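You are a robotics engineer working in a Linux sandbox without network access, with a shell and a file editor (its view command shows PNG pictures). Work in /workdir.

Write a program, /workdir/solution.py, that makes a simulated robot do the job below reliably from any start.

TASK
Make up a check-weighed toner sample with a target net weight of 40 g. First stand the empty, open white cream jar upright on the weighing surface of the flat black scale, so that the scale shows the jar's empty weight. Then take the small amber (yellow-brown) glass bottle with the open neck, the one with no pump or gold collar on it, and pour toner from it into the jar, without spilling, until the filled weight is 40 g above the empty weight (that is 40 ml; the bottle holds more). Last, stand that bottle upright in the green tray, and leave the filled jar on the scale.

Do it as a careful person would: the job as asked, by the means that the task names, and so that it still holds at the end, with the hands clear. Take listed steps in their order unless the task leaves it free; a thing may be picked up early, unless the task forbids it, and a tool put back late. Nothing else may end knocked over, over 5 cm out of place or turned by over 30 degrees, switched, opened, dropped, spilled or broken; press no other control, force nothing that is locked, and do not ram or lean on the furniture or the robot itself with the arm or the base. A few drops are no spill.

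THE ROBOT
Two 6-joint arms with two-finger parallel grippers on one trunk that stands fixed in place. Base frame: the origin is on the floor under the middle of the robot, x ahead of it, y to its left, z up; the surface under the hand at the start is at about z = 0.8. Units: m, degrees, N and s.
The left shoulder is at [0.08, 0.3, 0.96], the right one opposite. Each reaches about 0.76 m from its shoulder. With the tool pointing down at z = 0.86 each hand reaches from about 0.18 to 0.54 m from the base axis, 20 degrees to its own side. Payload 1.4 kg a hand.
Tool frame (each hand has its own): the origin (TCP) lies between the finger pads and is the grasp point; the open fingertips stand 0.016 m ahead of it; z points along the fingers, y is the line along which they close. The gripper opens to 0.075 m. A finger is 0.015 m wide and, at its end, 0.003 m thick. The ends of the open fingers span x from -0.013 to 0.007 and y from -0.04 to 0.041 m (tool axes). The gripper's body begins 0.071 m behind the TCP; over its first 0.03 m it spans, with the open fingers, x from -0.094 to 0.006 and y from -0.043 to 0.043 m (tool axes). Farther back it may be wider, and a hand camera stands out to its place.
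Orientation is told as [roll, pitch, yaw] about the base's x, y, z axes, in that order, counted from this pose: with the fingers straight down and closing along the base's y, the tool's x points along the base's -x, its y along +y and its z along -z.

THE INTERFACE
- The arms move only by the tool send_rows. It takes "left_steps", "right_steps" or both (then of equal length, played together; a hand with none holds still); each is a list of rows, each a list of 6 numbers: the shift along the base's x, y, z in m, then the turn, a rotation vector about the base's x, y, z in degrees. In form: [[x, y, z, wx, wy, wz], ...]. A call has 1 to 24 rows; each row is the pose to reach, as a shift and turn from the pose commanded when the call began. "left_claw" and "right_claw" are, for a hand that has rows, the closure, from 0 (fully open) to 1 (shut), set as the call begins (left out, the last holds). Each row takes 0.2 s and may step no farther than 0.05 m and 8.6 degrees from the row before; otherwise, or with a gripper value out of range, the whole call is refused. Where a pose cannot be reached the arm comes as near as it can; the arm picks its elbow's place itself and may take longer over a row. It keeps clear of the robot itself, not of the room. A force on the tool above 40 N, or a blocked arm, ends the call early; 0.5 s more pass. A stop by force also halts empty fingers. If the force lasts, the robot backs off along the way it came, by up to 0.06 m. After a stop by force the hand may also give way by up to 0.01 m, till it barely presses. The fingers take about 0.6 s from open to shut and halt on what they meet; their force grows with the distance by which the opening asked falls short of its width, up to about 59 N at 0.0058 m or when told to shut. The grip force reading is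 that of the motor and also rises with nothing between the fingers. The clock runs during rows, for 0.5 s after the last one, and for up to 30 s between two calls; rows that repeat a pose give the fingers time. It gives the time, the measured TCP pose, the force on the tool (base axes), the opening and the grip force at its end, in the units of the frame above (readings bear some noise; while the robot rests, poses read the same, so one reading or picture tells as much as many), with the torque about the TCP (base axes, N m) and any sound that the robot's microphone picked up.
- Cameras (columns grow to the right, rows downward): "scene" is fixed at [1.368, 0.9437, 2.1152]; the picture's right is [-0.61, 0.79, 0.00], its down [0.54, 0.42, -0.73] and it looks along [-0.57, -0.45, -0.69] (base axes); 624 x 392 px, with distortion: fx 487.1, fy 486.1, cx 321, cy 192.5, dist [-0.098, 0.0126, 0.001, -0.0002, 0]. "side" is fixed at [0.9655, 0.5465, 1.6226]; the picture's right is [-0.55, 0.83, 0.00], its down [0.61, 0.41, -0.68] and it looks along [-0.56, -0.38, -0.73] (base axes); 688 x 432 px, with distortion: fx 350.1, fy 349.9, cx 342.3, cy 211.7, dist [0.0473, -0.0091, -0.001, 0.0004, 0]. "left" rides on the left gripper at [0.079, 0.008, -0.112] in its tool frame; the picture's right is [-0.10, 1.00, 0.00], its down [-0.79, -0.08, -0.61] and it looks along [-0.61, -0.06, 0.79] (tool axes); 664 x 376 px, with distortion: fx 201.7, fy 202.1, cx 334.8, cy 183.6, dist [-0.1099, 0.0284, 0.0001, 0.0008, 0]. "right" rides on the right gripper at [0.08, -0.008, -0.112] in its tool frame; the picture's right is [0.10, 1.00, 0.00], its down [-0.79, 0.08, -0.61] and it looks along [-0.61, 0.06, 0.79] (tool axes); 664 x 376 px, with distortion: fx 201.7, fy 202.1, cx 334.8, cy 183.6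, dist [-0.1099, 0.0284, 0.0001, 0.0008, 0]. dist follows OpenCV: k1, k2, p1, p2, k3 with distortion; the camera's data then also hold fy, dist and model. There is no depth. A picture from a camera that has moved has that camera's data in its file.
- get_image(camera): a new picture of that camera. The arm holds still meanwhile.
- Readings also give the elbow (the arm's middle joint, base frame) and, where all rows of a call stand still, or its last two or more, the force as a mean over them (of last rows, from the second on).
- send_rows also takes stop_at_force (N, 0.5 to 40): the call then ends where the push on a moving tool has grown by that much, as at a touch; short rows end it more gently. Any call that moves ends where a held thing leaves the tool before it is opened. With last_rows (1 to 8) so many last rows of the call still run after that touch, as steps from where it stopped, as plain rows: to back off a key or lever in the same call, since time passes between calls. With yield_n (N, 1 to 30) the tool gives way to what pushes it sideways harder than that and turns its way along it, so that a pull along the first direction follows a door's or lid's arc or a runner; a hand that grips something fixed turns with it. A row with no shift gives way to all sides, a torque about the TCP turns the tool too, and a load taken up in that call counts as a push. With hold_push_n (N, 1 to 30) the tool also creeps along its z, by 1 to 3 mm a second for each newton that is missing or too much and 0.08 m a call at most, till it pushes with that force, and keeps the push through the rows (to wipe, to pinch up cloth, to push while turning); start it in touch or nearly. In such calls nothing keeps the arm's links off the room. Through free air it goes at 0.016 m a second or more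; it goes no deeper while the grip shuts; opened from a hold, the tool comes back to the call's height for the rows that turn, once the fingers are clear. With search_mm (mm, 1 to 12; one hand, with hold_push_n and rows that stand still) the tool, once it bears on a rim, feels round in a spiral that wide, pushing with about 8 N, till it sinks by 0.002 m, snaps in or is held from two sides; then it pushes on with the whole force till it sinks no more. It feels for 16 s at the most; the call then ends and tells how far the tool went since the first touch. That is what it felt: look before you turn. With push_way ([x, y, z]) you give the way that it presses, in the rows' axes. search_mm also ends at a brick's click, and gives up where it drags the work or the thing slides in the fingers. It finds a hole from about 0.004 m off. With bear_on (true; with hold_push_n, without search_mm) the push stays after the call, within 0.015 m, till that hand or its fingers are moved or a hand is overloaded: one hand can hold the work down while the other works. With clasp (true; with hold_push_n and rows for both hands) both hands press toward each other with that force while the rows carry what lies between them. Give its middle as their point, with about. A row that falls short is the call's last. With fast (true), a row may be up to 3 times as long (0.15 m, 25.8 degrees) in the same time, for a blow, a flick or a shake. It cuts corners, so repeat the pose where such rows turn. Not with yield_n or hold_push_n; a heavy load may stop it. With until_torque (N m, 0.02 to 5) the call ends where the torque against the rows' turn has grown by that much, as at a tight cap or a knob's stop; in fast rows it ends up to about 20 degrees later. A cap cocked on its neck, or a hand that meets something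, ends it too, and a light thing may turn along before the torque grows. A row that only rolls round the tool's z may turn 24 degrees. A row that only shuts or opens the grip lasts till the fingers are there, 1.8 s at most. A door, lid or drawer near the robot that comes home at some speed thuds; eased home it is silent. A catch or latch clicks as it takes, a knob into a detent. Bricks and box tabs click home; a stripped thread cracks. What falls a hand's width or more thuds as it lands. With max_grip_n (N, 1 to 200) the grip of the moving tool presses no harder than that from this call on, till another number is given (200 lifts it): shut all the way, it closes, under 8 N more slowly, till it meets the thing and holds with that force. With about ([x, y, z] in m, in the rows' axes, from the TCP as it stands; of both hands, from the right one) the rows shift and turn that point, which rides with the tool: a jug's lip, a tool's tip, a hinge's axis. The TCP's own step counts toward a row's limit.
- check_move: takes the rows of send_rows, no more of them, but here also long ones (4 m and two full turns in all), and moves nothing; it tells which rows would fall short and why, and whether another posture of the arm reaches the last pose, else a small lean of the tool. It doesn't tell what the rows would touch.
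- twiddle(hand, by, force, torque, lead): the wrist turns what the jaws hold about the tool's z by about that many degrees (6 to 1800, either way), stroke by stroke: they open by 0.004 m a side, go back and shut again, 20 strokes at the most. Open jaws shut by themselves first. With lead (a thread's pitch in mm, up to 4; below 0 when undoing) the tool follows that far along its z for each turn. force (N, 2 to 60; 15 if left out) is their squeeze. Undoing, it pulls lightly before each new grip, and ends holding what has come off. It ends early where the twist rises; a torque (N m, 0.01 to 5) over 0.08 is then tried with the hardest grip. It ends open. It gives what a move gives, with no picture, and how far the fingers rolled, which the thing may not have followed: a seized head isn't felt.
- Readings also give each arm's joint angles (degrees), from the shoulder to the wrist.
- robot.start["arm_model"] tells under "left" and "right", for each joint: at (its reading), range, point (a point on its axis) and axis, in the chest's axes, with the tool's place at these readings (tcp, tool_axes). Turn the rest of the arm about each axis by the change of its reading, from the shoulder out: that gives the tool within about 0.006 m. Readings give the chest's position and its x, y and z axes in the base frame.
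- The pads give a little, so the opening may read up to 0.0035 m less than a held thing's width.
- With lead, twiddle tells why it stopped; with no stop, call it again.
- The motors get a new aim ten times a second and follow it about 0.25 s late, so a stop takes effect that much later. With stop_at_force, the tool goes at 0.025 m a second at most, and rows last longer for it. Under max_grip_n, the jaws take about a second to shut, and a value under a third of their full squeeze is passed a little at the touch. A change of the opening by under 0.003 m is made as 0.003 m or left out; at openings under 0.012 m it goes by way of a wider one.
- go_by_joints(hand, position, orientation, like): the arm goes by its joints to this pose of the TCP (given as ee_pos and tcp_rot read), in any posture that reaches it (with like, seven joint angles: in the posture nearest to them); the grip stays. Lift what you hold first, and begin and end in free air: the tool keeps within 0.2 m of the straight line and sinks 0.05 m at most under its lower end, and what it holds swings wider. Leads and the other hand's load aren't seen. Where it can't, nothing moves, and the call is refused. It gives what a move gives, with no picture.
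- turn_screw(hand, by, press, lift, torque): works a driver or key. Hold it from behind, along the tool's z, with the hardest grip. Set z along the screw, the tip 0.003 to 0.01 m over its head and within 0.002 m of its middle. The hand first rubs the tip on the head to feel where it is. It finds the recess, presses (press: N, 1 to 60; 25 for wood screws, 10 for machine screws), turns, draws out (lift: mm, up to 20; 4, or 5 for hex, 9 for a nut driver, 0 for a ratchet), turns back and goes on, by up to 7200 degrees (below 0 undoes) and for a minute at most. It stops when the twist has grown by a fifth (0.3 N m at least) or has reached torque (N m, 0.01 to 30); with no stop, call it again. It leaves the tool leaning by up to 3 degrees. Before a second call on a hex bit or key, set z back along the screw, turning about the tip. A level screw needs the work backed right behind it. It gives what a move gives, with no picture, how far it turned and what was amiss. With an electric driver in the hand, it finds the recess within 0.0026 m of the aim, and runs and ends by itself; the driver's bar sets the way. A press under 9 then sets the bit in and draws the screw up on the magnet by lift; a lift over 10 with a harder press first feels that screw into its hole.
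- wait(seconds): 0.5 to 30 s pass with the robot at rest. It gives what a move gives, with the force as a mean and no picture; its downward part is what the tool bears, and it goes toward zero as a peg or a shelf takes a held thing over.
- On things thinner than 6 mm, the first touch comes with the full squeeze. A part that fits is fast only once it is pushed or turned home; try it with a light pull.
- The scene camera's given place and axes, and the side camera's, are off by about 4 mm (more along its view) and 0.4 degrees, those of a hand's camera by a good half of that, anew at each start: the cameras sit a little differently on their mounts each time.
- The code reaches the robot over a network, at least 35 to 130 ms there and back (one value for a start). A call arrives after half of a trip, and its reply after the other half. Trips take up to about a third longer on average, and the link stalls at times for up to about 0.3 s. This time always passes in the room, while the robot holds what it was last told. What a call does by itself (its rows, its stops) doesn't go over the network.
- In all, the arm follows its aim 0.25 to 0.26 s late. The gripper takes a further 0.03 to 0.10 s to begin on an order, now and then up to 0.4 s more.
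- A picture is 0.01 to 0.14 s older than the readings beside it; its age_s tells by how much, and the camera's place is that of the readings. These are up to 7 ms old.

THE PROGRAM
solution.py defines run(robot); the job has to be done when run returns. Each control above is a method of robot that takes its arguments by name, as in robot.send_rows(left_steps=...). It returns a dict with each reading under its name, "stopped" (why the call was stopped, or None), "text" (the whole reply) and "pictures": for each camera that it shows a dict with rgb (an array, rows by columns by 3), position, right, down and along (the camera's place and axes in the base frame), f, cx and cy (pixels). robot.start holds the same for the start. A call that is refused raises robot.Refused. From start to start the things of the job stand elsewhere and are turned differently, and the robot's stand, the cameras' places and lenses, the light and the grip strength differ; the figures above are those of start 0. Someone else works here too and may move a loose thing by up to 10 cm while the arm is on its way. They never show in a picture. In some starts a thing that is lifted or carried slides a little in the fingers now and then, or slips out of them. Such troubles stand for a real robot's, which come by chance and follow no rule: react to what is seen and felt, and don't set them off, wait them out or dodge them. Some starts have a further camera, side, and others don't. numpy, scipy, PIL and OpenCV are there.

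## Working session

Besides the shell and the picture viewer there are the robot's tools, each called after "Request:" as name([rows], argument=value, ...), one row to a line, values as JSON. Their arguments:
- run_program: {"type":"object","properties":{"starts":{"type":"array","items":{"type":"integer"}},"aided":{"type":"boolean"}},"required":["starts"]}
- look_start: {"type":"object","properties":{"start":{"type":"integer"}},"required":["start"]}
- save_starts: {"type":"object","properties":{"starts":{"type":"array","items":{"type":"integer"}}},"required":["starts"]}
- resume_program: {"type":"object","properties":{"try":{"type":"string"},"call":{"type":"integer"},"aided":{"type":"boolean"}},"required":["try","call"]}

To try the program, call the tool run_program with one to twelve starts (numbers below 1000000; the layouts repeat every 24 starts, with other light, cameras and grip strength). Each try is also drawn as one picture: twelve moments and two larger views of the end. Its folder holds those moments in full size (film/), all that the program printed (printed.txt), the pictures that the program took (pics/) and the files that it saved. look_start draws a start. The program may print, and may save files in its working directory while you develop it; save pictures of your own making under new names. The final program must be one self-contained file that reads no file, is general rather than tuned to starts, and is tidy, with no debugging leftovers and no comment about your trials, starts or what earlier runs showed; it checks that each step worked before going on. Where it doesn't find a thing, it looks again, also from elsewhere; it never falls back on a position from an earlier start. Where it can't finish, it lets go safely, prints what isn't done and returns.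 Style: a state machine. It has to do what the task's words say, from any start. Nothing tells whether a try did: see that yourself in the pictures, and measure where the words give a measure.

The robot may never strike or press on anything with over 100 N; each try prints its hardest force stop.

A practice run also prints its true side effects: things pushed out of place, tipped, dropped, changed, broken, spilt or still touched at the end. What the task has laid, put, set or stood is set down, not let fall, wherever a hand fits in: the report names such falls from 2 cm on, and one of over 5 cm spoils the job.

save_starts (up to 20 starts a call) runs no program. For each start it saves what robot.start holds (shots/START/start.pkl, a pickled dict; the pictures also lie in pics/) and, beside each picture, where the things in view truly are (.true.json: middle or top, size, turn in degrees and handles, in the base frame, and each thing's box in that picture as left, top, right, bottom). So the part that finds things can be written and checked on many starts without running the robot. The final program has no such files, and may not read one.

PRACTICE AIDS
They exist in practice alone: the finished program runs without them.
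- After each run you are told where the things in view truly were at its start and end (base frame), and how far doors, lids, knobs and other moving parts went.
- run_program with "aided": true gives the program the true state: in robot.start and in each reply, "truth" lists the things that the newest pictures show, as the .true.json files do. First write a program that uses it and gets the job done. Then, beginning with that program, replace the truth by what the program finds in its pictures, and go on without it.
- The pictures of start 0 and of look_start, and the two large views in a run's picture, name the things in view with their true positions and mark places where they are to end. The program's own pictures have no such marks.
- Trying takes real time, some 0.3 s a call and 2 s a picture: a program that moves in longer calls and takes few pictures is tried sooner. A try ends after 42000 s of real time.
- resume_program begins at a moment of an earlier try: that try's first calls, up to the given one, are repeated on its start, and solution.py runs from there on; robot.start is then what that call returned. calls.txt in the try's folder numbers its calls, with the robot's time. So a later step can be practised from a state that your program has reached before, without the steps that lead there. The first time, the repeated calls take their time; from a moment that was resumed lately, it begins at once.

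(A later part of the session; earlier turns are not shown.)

```bash
cd /workdir && ls -la . src dev && wc -l src/*.py
```

```text
.:
total 112
drwxr-xr-x  9 agent agent  4096 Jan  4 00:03 .
drwxr-xr-x 22 root  root   4096 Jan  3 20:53 ..
drwxr-xr-x  2 agent agent  4096 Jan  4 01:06 dev
drwxr-xr-x  2 agent agent  4096 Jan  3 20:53 pics
drwxr-xr-x 18 agent agent  4096 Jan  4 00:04 runs
drwxr-xr-x 42 agent agent  4096 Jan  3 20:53 shots
-rw-r--r--  1 agent agent 70204 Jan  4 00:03 solution.py
drwxr-xr-x  2 agent agent  4096 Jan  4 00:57 src
drwxr-xr-x  3 agent agent  4096 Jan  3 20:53 start0
drwxr-xr-x  2 agent agent  4096 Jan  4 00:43 view

dev:
total 144212
drwxr-xr-x 2 agent agent      4096 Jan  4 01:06 .
drwxr-xr-x 9 agent agent      4096 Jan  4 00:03 ..
-rw-r--r-- 1 agent agent      3174 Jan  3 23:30 aid.py
-rw-r--r-- 1 agent agent      4985 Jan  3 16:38 base.py
-rwxr-xr-x 1 agent agent       204 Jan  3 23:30 build.sh
-rw-r--r-- 1 agent agent      2592 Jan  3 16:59 cal1.py
-rw-r--r-- 1 agent agent      2264 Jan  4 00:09 cal10.py
-rw-r--r-- 1 agent agent      1491 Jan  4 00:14 cal11.py
-rw-r--r-- 1 agent agent      2187 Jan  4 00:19 cal12.py
-rw-r--r-- 1 agent agent      1377 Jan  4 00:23 cal13.py
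-rw-r--r-- 1 agent agent      2425 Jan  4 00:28 cal14.py
-rw-r--r-- 1 agent agent      1562 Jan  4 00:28 cal15.py
-rw-r--r-- 1 agent agent      1046 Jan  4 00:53 cal16.py
-rw-r--r-- 1 agent agent      2489 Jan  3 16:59 cal2.py
-rw-r--r-- 1 agent agent       896 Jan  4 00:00 cal3.py
-rw-r--r-- 1 agent agent      1387 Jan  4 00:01 cal4.py
-rw-r--r-- 1 agent agent       864 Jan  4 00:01 cal5.py
-rw-r--r-- 1 agent agent      1552 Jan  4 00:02 cal6.py
-rw-r--r-- 1 agent agent      1273 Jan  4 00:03 cal7.py
-rw-r--r-- 1 agent agent      1046 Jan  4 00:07 cal8.py
-rw-r--r-- 1 agent agent      1174 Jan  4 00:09 cal9.py
-rw-r--r-- 1 agent agent       892 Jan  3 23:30 cheat.py
-rw-r--r-- 1 agent agent 142149787 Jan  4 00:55 disp.pkl
-rw-r--r-- 1 agent agent       585 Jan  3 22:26 disp.py
-rw-r--r-- 1 agent agent      1372 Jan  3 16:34 e1.py
-rw-r--r-- 1 agent agent      1066 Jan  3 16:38 e2.py
-rw-r--r-- 1 agent agent      5868 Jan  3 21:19 e3.py
-rw-r--r-- 1 agent agent       945 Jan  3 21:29 e4.py
-rw-r--r-- 1 agent agent      3323 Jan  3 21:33 e5.py
-rw-r--r-- 1 agent agent      2572 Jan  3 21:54 e6.py
-rw-r--r-- 1 agent agent       968 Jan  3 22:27 e7.py
-rw-r--r-- 1 agent agent      2377 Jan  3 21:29 ehelp.py
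-rw-r--r-- 1 agent agent       175 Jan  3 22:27 err11.py
-rw-r--r-- 1 agent agent       402 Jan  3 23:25 f1.py
-rw-r--r-- 1 agent agent       299 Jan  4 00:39 f2.py
-rw-r--r-- 1 agent agent       250 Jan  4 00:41 f3.py
-rw-r--r-- 1 agent agent       591 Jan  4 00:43 f4.py
-rw-r--r-- 1 agent agent       355 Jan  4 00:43 f5.py
-rw-r--r-- 1 agent agent       825 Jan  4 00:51 f6.py
-rw-r--r-- 1 agent agent       911 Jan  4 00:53 f7.py
-rw-r--r-- 1 agent agent      1446 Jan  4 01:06 f8.py
-rw-r--r-- 1 agent agent   5201279 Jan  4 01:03 faces.pkl
-rw-r--r-- 1 agent agent      2414 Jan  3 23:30 fake.py
-rw-r--r-- 1 agent agent       672 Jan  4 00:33 fd.py
-rw-r--r-- 1 agent agent      1510 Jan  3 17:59 feas.py
-rw-r--r-- 1 agent agent      1001 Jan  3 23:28 feas2.py
-rw-r--r-- 1 agent agent      1017 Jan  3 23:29 feas3.py
-rw-r--r-- 1 agent agent       561 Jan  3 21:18 fing.py
-rw-r--r-- 1 agent agent      1492 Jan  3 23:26 g1.py
-rw-r--r-- 1 agent agent      1202 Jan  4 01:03 g10.py
-rw-r--r-- 1 agent agent      1239 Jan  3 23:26 g2.py
-rw-r--r-- 1 agent agent      2953 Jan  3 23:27 g3.py
-rw-r--r-- 1 agent agent       938 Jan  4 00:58 g4.py
-rw-r--r-- 1 agent agent       381 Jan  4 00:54 g5.py
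-rw-r--r-- 1 agent agent       269 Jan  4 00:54 g6.py
-rw-r--r-- 1 agent agent       537 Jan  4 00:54 g7.py
-rw-r--r-- 1 agent agent       718 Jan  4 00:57 g8.py
-rw-r--r-- 1 agent agent      1056 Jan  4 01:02 g9.py
-rw-r--r-- 1 agent agent      3491 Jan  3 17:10 geo1.py
-rw-r--r-- 1 agent agent       862 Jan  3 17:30 geo2.py
-rw-r--r-- 1 agent agent      1288 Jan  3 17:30 geo3.py
-rw-r--r-- 1 agent agent       799 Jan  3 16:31 kin0.py
-rw-r--r-- 1 agent agent       250 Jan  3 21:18 lay.py
-rw-r--r-- 1 agent agent       828 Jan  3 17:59 layouts.py
-rw-r--r-- 1 agent agent      2765 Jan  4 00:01 lib.py
-rw-r--r-- 1 agent agent       576 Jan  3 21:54 log.py
-rw-r--r-- 1 agent agent       650 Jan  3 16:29 mont.py
-rw-r--r-- 1 agent agent       499 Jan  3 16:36 sheet.py
-rw-r--r-- 1 agent agent       370 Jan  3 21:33 show.py
-rw-r--r-- 1 agent agent       401 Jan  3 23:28 sub.py
-rw-r--r-- 1 agent agent       773 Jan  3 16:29 survey.py
-rw-r--r-- 1 agent agent       479 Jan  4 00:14 t1.py
-rw-r--r-- 1 agent agent      2196 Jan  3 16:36 v1.py
-rw-r--r-- 1 agent agent       409 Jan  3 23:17 v2.py
-rw-r--r-- 1 agent agent       356 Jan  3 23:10 v3.py
-rw-r--r-- 1 agent agent      4438 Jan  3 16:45 vis0.py
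-rw-r--r-- 1 agent agent       652 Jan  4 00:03 x1.py

src:
total 100
drwxr-xr-x 2 agent agent  4096 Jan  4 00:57 .
drwxr-xr-x 9 agent agent  4096 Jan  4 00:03 ..
-rw-r--r-- 1 agent agent  5713 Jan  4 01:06 10_geometry.py
-rw-r--r-- 1 agent agent  9088 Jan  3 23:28 20_camera.py
-rw-r--r-- 1 agent agent  9570 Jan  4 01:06 30_things.py
-rw-r--r-- 1 agent agent  3809 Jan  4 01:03 35_display.py
-rw-r--r-- 1 agent agent 11994 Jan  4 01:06 40_arm.py
-rw-r--r-- 1 agent agent 11231 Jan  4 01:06 50_planning.py
-rw-r--r-- 1 agent agent  7443 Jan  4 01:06 60_finding.py
-rw-r--r-- 1 agent agent 12287 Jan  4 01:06 70_bench.py
-rw-r--r-- 1 agent agent 11676 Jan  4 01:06 80_job.py
  155 src/10_geometry.py
  190 src/20_camera.py
  222 src/30_things.py
   68 src/35_display.py
  244 src/40_arm.py
  200 src/50_planning.py
  144 src/60_finding.py
  263 src/70_bench.py
  287 src/80_job.py
 1773 total
```

```bash
cd /workdir && cat src/00*.py src/10*.py src/20*.py src/30*.py
```

```text
import collections
import contextlib
import functools
import itertools
import math

import cv2
import numpy as np
from scipy.spatial.distance import cdist
from scipy.spatial.transform import Rotation

HANDS = ("left", "right")
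UP = np.array([0.0, 0.0, 1.0])

# ----------------------------------------------------------------------------
# Rotations and arm kinematics (m, degrees; everything takes stacked arrays)
# ----------------------------------------------------------------------------

FINGERS_DOWN = np.diag([-1.0, 1.0, -1.0])
JOINT_MIN = np.array([-148.0, -88.0, 2.0, -88.0, 2.0, -118.0])
JOINT_MAX = np.array([173.0, 118.0, 175.0, 88.0, 178.0, 118.0])
SHOULDER_OFFSET = 0.02
UPPER_ARM = 0.264
FOREARM = np.array([-0.06, 0.0, 0.245])
WRIST_LINK = 0.074
WRIST_TO_TCP = np.array([0.044, 0.0, 0.1663])
ELBOW_PLAY = math.radians(8.0)


def turn(axis, degrees):
    """Rotation about the x (0), y (1) or z (2) axis."""
    angle = np.radians(np.asarray(degrees, float))
    i, j = (axis + 1) % 3, (axis + 2) % 3
    R = np.zeros(angle.shape + (3, 3))
    R[..., axis, axis] = 1.0
    R[..., i, i] = R[..., j, j] = np.cos(angle)
    R[..., j, i] = np.sin(angle)
    R[..., i, j] = -np.sin(angle)
    return R


def from_rotvec(vector):
    return Rotation.from_rotvec(vector, degrees=True).as_matrix()


def to_rotvec(R):
    return Rotation.from_matrix(R).as_rotvec(degrees=True)


def apply(R, vector):
    return (R @ np.asarray(vector, float)[..., None])[..., 0]


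def length(vector):
    return np.linalg.norm(vector, axis=-1)


def unit(vector):
    return vector / (length(vector)[..., None] + 1e-12)


def heading_of(vector):
    return np.degrees(np.arctan2(vector[..., 1], vector[..., 0]))


def toward(heading):
    return turn(2, heading)[..., 0]


def wrap(degrees):
    return (degrees + 180.0) % 360.0 - 180.0


def at_height(point, z):
    point = np.array(point, float)
    point[..., 2] = z
    return point


def leaning(heading, lean):
    """Tool orientation whose fingers lean from straight down toward a heading."""
    return turn(2, heading) @ turn(1, -np.asarray(lean, float)) @ FINGERS_DOWN


def combinations(*axes):
    """Every combination of the axes' values, as one flat array for each axis."""
    return [a.ravel() for a in np.meshgrid(*axes, indexing="ij")]


class Chain:
    """One arm's linkage. It differs from its readings by offsets of its joints and its base.
    A shift makes up for the joints' offsets in the home posture; near full stretch it fades."""

    def __init__(self, hand, error=np.zeros(9), home=np.zeros(6)):
        self.sign = -1.0 if hand == "left" else 1.0
        self.offsets = error[:6]
        self.base = np.array([0.06, -0.3 * self.sign, 0.96]) + error[6:9]
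        self.shift = self.unshifted(home - self.offsets)[0][-1] - self.unshifted(home)[0][-1]

    def unshifted(self, joints):
        q = np.asarray(joints, float) + self.offsets
        R = turn(2, self.sign * q[..., 0])
        points = [self.base + R[..., 0] * SHOULDER_OFFSET]
        for i, link in ((1, UPPER_ARM * UP), (2, FOREARM), (3, WRIST_LINK * UP)):
            R = R @ turn(1, q[..., i])
            points.append(points[-1] + R @ link)
        R = R @ turn(0, self.sign * (q[..., 4] - 90.0)) @ turn(2, self.sign * q[..., 5])
        return points + [points[-1] + R @ WRIST_TO_TCP], R

    def shift_at(self, points):
        shoulder, elbow, forearm = points[:3]
        outward = unit(forearm - shoulder)
        give = ELBOW_PLAY * length(np.cross(elbow - shoulder, outward))
        return np.minimum(give / (np.abs(outward @ self.shift) + 1e-9), 1.0)[..., None] * self.shift

    def links(self, joints):
        """Shoulder, elbow, forearm end, wrist and TCP, then the tool's orientation."""
        points, R = self.unshifted(joints)
        return np.array(points) + self.shift_at(points), R

    def pose(self, joints):
        points, R = self.links(joints)
        return points[-1], R

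    def solve(self, position, R):
        """Joint readings for a tool pose, and their slack: degrees to the nearest
        joint limit or half the millimetres to full stretch; below 0 is out of reach."""
        joints, slack = self.solve_unshifted(position, R)
        for _ in range(3 if self.shift.any() else 0):
            joints, slack = self.solve_unshifted(position - self.shift_at(self.unshifted(joints)[0]), R)
        return joints, slack

    def solve_unshifted(self, position, R):
        wrist = position - R @ WRIST_TO_TCP - self.base
        yaw = heading_of(wrist)
        local = turn(2, -yaw) @ R
        swing = np.degrees(np.arcsin(np.clip(-local[..., 1, 2], -1.0, 1.0)))
        roll = np.degrees(np.arctan2(local[..., 1, 0], local[..., 1, 1]))
        pitch = np.arctan2(local[..., 0, 2], local[..., 2, 2])
        pitch = np.where(pitch < -np.pi / 2, pitch + 2 * np.pi, pitch)
        out = length(wrist[..., :2]) - SHOULDER_OFFSET - WRIST_LINK * np.sin(pitch)
        up = wrist[..., 2] - WRIST_LINK * np.cos(pitch)
        span, forearm = np.hypot(out, up), length(FOREARM)
        cosine = (span ** 2 - UPPER_ARM ** 2 - forearm ** 2) / (2 * UPPER_ARM * forearm)
        bend = np.arccos(np.clip(cosine, -1.0, 1.0))
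        shoulder = np.arctan2(out, up) - np.arctan2(
            forearm * np.sin(bend), UPPER_ARM + forearm * np.cos(bend))
        elbow = bend - np.arctan2(FOREARM[0], FOREARM[2])
        planar = np.degrees([shoulder, elbow, pitch - shoulder - elbow])
        q = np.stack([self.sign * yaw, *planar, 90.0 + self.sign * swing, self.sign * roll], -1)
        q = q - self.offsets
        slack = np.minimum(q - JOINT_MIN, JOINT_MAX - q).min(-1)
        return q, np.minimum(slack, 500.0 * (UPPER_ARM + forearm - span))


# ----------------------------------------------------------------------------
# Cameras and outline fitting
# ----------------------------------------------------------------------------

class Picture:
    """A picture with its lens, and the image planes worked out from it."""

    def __init__(self, data):
        self.rgb = np.asarray(data["rgb"], np.float32)
        self.focal = np.array([data["f"], data.get("fy", data["f"])], float)
        self.centre = np.array([data["cx"], data["cy"]], float)
        self.dist = np.asarray(data.get("dist", np.zeros(5)), float)
        self.position = np.asarray(data["position"], float)
        axes = np.stack([data["right"], data["down"], data["along"]], 1)
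        self.axes = Rotation.from_matrix(axes).as_matrix()
        self.blockers = np.zeros((0, 4))
        self._planes = {}

    def placed(self, position, axes):
        """The same picture, taken to be made from another camera pose."""
        other = object.__new__(Picture)
        other.__dict__.update(self.__dict__, position=position, axes=axes)
        return other

    def nudged(self, twist):
        return self.placed(self.position + twist[:3], from_rotvec(twist[3:]) @ self.axes)

    def project(self, points):
        local = (points - self.position) @ self.axes
        depth = np.maximum(local[..., 2], 1e-3)
        x, y = np.clip(local[..., 0] / depth, -4, 4), np.clip(local[..., 1] / depth, -4, 4)
        k1, k2, p1, p2, k3 = self.dist
        r2 = x * x + y * y
        gain = 1 + r2 * (k1 + r2 * (k2 + r2 * k3))
        bent = np.stack([x * gain + 2 * p1 * x * y + p2 * (r2 + 2 * x * x),
                         y * gain + p1 * (r2 + 2 * y * y) + 2 * p2 * x * y], -1)
        return self.centre + self.focal * bent

    def inside(self, pixels, border=2):
        size = np.array(self.rgb.shape[1::-1])
        return ((pixels >= border) & (pixels <= size - 1 - border)).all(-1)

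    def shows(self, points, border=2):
        """Whether points lie in the frame with no part of the robot in front of them."""
        ahead = unit(points - self.position) @ self.axes[:, 2] > 0.3
        framed = self.inside(self.project(points), border)
        return ahead & framed & ~hidden(self.position, points, self.blockers)

    def pixel_size(self, point):
        """Metres that one pixel covers at a point."""
        return length(point - self.position) / self.focal[0]

    def plane(self, name, blur=0.7):
        """'light' is the root of the brightness; 'amber' and 'green' are colour shares
        with the picture's own colour cast taken out, and 'vivid' is any colour."""
        key = (name, round(blur, 1))
        if key not in self._planes:
            if "balanced" not in self._planes:
                self._planes["balanced"] = white_balanced(self.rgb)
            r, g, b = cv2.split(cv2.GaussianBlur(self._planes["balanced"], (0, 0), blur))
            total = (r + g + b) / 3 + 12.0
            if name == "light":
                plane = np.sqrt(total / 128.0)
            elif name == "amber":
                plane = (r - b) / total
            elif name == "green":
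                plane = (g - np.maximum(r, b)) / total
            else:
                plane = (np.maximum(np.maximum(r, g), b) - np.minimum(np.minimum(r, g), b)) / total
            self._planes[key] = plane.astype(np.float32)
        return self._planes[key]

    def sample(self, name, pixels, blur=0.7):
        return sample(self.plane(name, blur), pixels)


def hidden(first, second, spheres):
    """Whether one of the spheres lies between a point and each of some other points."""
    offset, ray = spheres[:, :3] - first, second - first
    ahead = unit(ray) @ offset.T
    hit = ((offset ** 2).sum(1) - ahead ** 2 < spheres[:, 3] ** 2) & (ahead > 0)
    return (hit & (ahead < length(ray)[..., None])).any(-1)


def white_balanced(rgb):
    """Takes out the colour cast, given that most of the room is grey."""
    pixels = rgb[::3, ::3].reshape(-1, 3)
    pixels = pixels[(pixels.min(1) > 35) & (pixels.max(1) < 240)]
    if len(pixels) < 100:
        return rgb
    shares = pixels / pixels.mean(1, keepdims=True)
    cast = np.median(shares, 0)
    for spread in (0.08, 0.05):
        near = length(shares - cast) < spread
        if near.any():
            cast = np.median(shares[near], 0)
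    return (rgb / cast).astype(np.float32)


def sample(plane, pixels):
    flat = pixels.reshape(-1, 2).astype(np.float32)
    count = len(flat)
    flat = np.pad(flat, ((0, -count % 1024), (0, 0))).reshape(-1, 1024, 2)
    values = cv2.remap(plane, flat, None, cv2.INTER_LINEAR, borderMode=cv2.BORDER_REPLICATE)
    return values.ravel()[:count].reshape(pixels.shape[:-1])


class Outline:
    """Points on a thing's edges: the edge's tangent there, a direction that points
    out across it, and whether the outside is lighter (1), darker (-1) or either (0)."""

    def __init__(self, points, tangents, outward, polarity):
        self.points, self.tangents, self.outward = points, tangents, outward
        self.polarity = np.asarray(polarity, float)

    def seen_in(self, picture):
        """The points' pixels and the edges' outward normals in the picture."""
        pixels = picture.project(self.points)
        along = picture.project(self.points + 1e-4 * self.tangents) - pixels
        out = picture.project(self.points + 1e-4 * self.outward) - pixels
        normals = unit(np.stack([along[..., 1], -along[..., 0]], -1))
        return pixels, normals * np.sign((normals * out).sum(-1))[..., None]

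    def signed(self, step):
        return np.where(self.polarity == 0, np.abs(step), step * self.polarity)


def edge_steps(picture, name, pixels, normals, blur):
    """How much lighter a plane is just outside the edge points than just inside."""
    reach = 1.3 * blur * normals
    return picture.sample(name, pixels + reach, blur) - picture.sample(name, pixels - reach, blur)


class Fit:
    """Result of fit_outline: the values, how well the edges pin them down (inverse
    covariance), and the share of the visible outline that lies on an edge."""

    def __init__(self, values, information, support, visible):
        self.values, self.information = values, information
        self.support, self.visible = support, visible


def fit_outline(model, sigma, start=None, search=True, contrast=0.06, planes=("light",)):
    """Fits values, expected at 0 within sigma, so that model(values), a picture and an
    outline, lies on the picture's edges: a random search first, then least squares."""
    sigma = np.asarray(sigma, float)
    count = len(sigma)
    mean = np.zeros(count) if start is None else np.asarray(start) / sigma

    def linearised(at):
        picture, outline = model(at * sigma)
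        pixels, normals = outline.seen_in(picture)
        moved = [model((at + 1e-3 * e) * sigma) for e in np.eye(count)]
        jacobian = np.stack([(p.project(o.points) - pixels) * 1e3 for p, o in moved], -1)
        return picture, outline, pixels, normals, jacobian, picture.shows(outline.points)

    def response(picture, outline, pixels, normals, blur):
        steps = [edge_steps(picture, name, pixels, normals, blur) for name in planes]
        return sum(outline.signed(step) for step in steps)

    if search:
        random, spread = np.random.default_rng(0), np.eye(count)
        for blur in (4.0, 3.0, 3.0, 2.0, 2.0, 1.4, 1.4):
            picture, outline, pixels, normals, jacobian, visible = linearised(mean)
            trials = random.multivariate_normal(np.zeros(count), spread, 1200)
            moved = pixels + np.einsum("nij,tj->tni", jacobian, trials)
            evidence = np.tanh(response(picture, outline, moved, normals, blur) / (2 * contrast))
            score = (evidence * (visible & picture.inside(moved))).sum(1)
            best = trials[np.argsort(score - 0.5 * ((mean + trials) ** 2).sum(1))[-60:]]
            mean, spread = mean + best.mean(0), 1.3 * np.atleast_2d(np.cov(best.T))
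    for reach in (5.0, 3.0, 2.0, 2.0):
        picture, outline, pixels, normals, jacobian, visible = linearised(mean)
        offsets = np.arange(-reach, reach + 0.1, 0.5)
        probes = pixels + offsets[:, None, None] * normals
        profile = response(picture, outline, probes, normals, 0.7).T
        peak = profile.max(1)
        near = np.abs(offsets - offsets[profile.argmax(1), None]) < 1.6
        crest = np.clip(profile - 0.6 * peak[:, None], 0, None) * near
        found = crest @ offsets / (crest.sum(1) + 1e-9)
        trust = visible * np.clip(peak / contrast, 0, 1)
        rows, step = np.einsum("nij,ni->nj", jacobian, normals), np.zeros(count)
        for _ in range(6):
            weight = trust / (1 + ((found - rows @ step) / (0.35 * reach)) ** 2)
            information = rows.T @ (rows * weight[:, None])
            step = np.linalg.solve(information + np.eye(count), rows.T @ (weight * found) - mean)
        mean = mean + step
    support = (weight > 0.4).sum() / max(visible.sum(), 1)
    return Fit(mean * sigma, information / np.outer(sigma, sigma), support, visible.mean())


# ----------------------------------------------------------------------------
# The shapes of the things of the job
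# ----------------------------------------------------------------------------

TABLE = 0.8


def rounded_rectangle(width, depth, radius, spacing):
    """Points round a rectangle with rounded corners, and their outward normals."""
    points, normals = [], []
    for quarter, (across, along) in enumerate([(width, depth), (depth, width)] * 2):
        R = turn(2, 90 * quarter)
        count = round((along - 2 * radius) / spacing)
        for share in (np.arange(count) + 0.5) / count - 0.5:
            points.append(R @ [across / 2, (along - 2 * radius) * share, 0])
            normals.append(R[:, 0])
        for way in toward([15, 45, 75]) if radius > spacing / 2 else []:
            points.append(R @ ([across / 2 - radius, along / 2 - radius, 0] + radius * way))
            normals.append(R @ way)
    return np.array(points), np.array(normals)


def ring_of_spheres(radius, z, size):
    """Spheres (x, y, z, radius) that fill out a round body's edge at one height."""
    return [(*((radius - size) * way + z * UP), size) for way in toward(np.arange(0, 360, 45))]


def block_distance(points, size, corner, top, wall=None):
    """Distance from an upright block with rounded corners, or from its wall alone."""
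    flat = np.abs(points[..., :2]) - (np.asarray(size) / 2 - corner)
    side = length(np.maximum(flat, 0)) + np.minimum(flat.max(-1), 0) - corner
    if wall is not None:
        side = np.abs(side + wall / 2) - wall / 2
    return prism_distance(side, points[..., 2] - top)


def prism_distance(side, above):
    outside = np.hypot(np.maximum(side, 0), np.maximum(above, 0))
    return outside + np.minimum(np.maximum(side, above), 0)


class Thing:
    """Where a thing is, or a stack of places where it may be: its foot's middle and its axes."""

    PLANES = ("light",)

    def __init__(self, foot, axes=np.eye(3)):
        self.foot, self.axes = np.asarray(foot, float), axes

    @property
    def pose(self):
        return self.foot, self.axes

    def at(self, local):
        return self.foot + apply(self.axes, local)

    def local(self, point):
        return (point - self.foot) @ self.axes

    def slid(self, dx, dy, yaw=0.0, dz=0.0):
        return type(self)(self.foot + [dx, dy, dz], turn(2, yaw) @ self.axes)

    def seen_from(self, position, R):
        """The thing in the frame of a tool at this pose."""
        return type(self)((self.foot - position) @ R, R.T @ self.axes)

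    def carried_by(self, position, R):
        """The thing, given in the tool's frame, when the tool is at this pose."""
        return type(self)(position + R @ self.foot, R @ self.axes)

    def tool_for(self, foot, axes):
        """The tool's pose that brings the thing, given in the tool's frame, to a place."""
        R = axes @ self.axes.T
        return foot - R @ self.foot, R

    @property
    def tilt(self):
        return np.degrees(np.arccos(np.clip(self.axes[..., 2, 2], -1.0, 1.0)))

    def covers(self, points, margin=0.0):
        """Whether points lie over or under the thing, widened by a margin."""
        return block_distance(self.local(points), self.SIZE, self.RADIUS, 1.0) < margin

    def outline(self, eye):
        points, tangents, outward, polarity = self.edges(self.local(eye))
        return Outline(self.at(points), tangents @ self.axes.T, outward @ self.axes.T, polarity)


class Stand(Thing):
    """The robot's own plate, mast and shoulders."""

    def distance(self, points):
        shoulders = np.abs(points - [0.06, 0.0, 0.0]) - [0.0, 0.3, 0.0]
        return np.minimum.reduce([
            block_distance(points - [0.04, 0.0, 0.0], [0.25, 0.87], 0.0, 0.865),
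            block_distance(points - [-0.05, 0.0, 0.0], 0.08, 0.04, 2.0),
            block_distance(shoulders, 0.13, 0.065, 1.01)])


class Display(Thing):
    SIZE = np.array([0.061, 0.025])
    FRAME = rounded_rectangle(*SIZE, 0.001, 0.004)
    TEXT = rounded_rectangle(0.044, 0.016, 0.001, 0.008)[0]

    def edges(self, eye):
        points, outward = self.FRAME
        return points, np.cross(UP, outward), outward, -np.ones(len(points))


class Scale(Thing):
    """Its x runs along the display's text, its y from the display to the pan."""

    NAME = "scale"
    SIZE, RADIUS, HEIGHT, FLOOR = np.array([0.17, 0.22]), 0.02, 0.018, 0.018
    PAN, PAN_SIZE = np.array([0.0, 0.018, HEIGHT]), np.array([0.146, 0.14])
    DISPLAY = np.array([0.0, -0.086, 0.0184])
    RIM = rounded_rectangle(0.1685, 0.2187, RADIUS, 0.008)

    @property
    def display(self):
        return Display(self.at(self.DISPLAY), self.axes)

    def edges(self, eye):
        rim, out = self.RIM
        far = ((eye - rim) * out).sum(1) < 0
        points = np.r_[rim[far] + 0.0166 * UP, Display.FRAME[0] + self.DISPLAY]
        outward = np.r_[out[far], Display.FRAME[1]]
        polarity = np.where(np.arange(len(points)) < far.sum(), 1, -1)
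        return points, np.cross(UP, outward), outward, polarity

    def distance(self, points):
        return block_distance(self.local(points), self.SIZE, self.RADIUS, self.HEIGHT + 0.003)

    def spots(self):
        """The pan's middle, or a little nearer to the robot where that is far away, and its cost."""
        middle = self.at(self.PAN)
        nearer = -np.clip(length(middle[:2]) - 0.52, 0.0, 0.035) * toward(heading_of(middle))
        return self.at([self.PAN + np.clip(nearer @ self.axes, -0.025, 0.025)]), np.zeros(1)

    def carries(self, jar):
        off = np.abs(self.local(jar.foot) - self.PAN)
        return off[2] < 0.005 and (off[:2] < self.PAN_SIZE / 2 - 0.025).all()


class Tray(Thing):
    NAME, PLANES = "tray", ("green",)
    SIZE, RADIUS, HEIGHT, FLOOR = np.array([0.24, 0.18]), 0.016, 0.035, 0.004
    RIM = rounded_rectangle(*SIZE, RADIUS, 0.012)
    BOTTOM = rounded_rectangle(*(SIZE - 0.012), RADIUS, 0.012)

    def edges(self, eye):
        (rim, rim_out), (bottom, bottom_out) = self.RIM, self.BOTTOM
        far = ((eye - rim) * rim_out).sum(1) < 0.15 * eye[2]
        near = ((eye - bottom) * bottom_out).sum(1) > 0.25 * eye[2]
        points = np.r_[rim[far] + (self.HEIGHT - 0.001) * UP, bottom[near] + 0.001 * UP]
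        outward = np.r_[rim_out[far], bottom_out[near]]
        return points, np.cross(UP, outward), outward, -np.ones(len(points))

    def distance(self, points):
        return block_distance(self.local(points), self.SIZE, self.RADIUS, self.HEIGHT, wall=0.008)

    def spots(self):
        """Places on the floor, well inside the wall, and their costs."""
        u, v = combinations(np.linspace(-1, 1, 11), np.linspace(-1, 1, 7))
        spots = np.stack([0.075 * u, 0.045 * v, np.full(len(u), self.FLOOR)], 1)
        return self.at(spots), 0.3 * np.maximum(u ** 4, v ** 4) + 0.02 * (u ** 2 + v ** 2)

    def carries(self, bottle):
        return self.covers(bottle.foot, -0.02)


class Vessel(Thing):
    """A round thing. SIDES are stretches of its wall (radius and height of both ends, number
    of points); ARCS are half circles (radius, height, 1 on the eye's side or -1 beyond,
    polarity, number of points)."""

    def edges(self, eye):
        facing, reach = heading_of(eye), max(length(eye[:2]), 1e-3)
        parts = []
        for r0, z0, r1, z1, count in self.SIDES:
            share = ((np.arange(count) + 0.5) / count)[:, None]
            grazing = (r0 + (r1 - r0) / (z1 - z0) * (eye[2] - z0)) / reach
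            for side in (-1, 1) if abs(grazing) < 0.8 else ():
                way = toward(np.full(count, facing + side * math.degrees(math.acos(grazing))))
                along = (r1 - r0) * way + (z1 - z0) * UP
                parts.append((r0 * way + z0 * UP + share * along, unit(along), way, np.zeros(count)))
        for radius, z, side, polarity, count in self.ARCS:
            flip = 1.0 if eye[2] > z else -1.0
            way = side * flip * toward(facing + np.linspace(-60, 60, count))
            outward = way + (UP if z > self.HEIGHT / 2 else -UP) * (polarity == 0)
            parts.append((radius * way + z * UP, np.cross(UP, way), outward, np.full(count, polarity)))
        return [np.concatenate(column) for column in zip(*parts)]

    def distance(self, points):
        points = self.local(points)
        off_axis = length(points[..., :2])
        return np.min([prism_distance(off_axis - r, points[..., 2] - z) for r, z in self.STEPS], 0)


class Jar(Vessel):
    NAME = "jar"
    SIZE, RADIUS, HEIGHT = 0.068, 0.034, 0.056
    GRIP_HEIGHT, GRIP_FORCE = 0.032, 25
    STEPS = [(RADIUS, 0.041), (0.03, HEIGHT)]
    SIDES = [(RADIUS, 0.004, RADIUS, 0.038, 6)]
    ARCS = [(0.033, 0.0015, 1, 0, 7), (RADIUS, 0.038, 1, -1, 7), (0.03, HEIGHT, 1, -1, 7),
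            (0.0265, HEIGHT, 1, 1, 9), (0.0265, HEIGHT, -1, 1, 7), (0.03, HEIGHT, -1, 0, 9)]
    SPHERES = np.array(ring_of_spheres(0.035, 0.01, 0.012) + ring_of_spheres(0.034, 0.04, 0.016))


class Bottle(Vessel):
    NAME, PLANES = "bottle", ("light", "amber")
    SIZE, RADIUS, HEIGHT, MOUTH = 0.044, 0.022, 0.088, 0.008
    GRIP_HEIGHT, GRIP_FORCE = 0.045, 40
    STEPS = [(RADIUS, 0.061), (0.016, 0.068), (0.01, HEIGHT)]
    SIDES = [(RADIUS, 0.004, RADIUS, 0.058, 8), (RADIUS, 0.058, 0.0095, 0.072, 4),
             (0.0095, 0.073, 0.0095, HEIGHT, 4)]
    ARCS = [(0.021, 0.001, 1, 0, 7), (0.009, HEIGHT, -1, 0, 5)]
    SPHERES = np.array(ring_of_spheres(0.023, 0.005, 0.006) + ring_of_spheres(RADIUS, 0.055, 0.008)
                       + [(0, 0, z, 0.022) for z in (0.022, 0.035, 0.048)] + [(0, 0, 0.08, 0.012)])

cat: 'src/00*.py': No such file or directory
```

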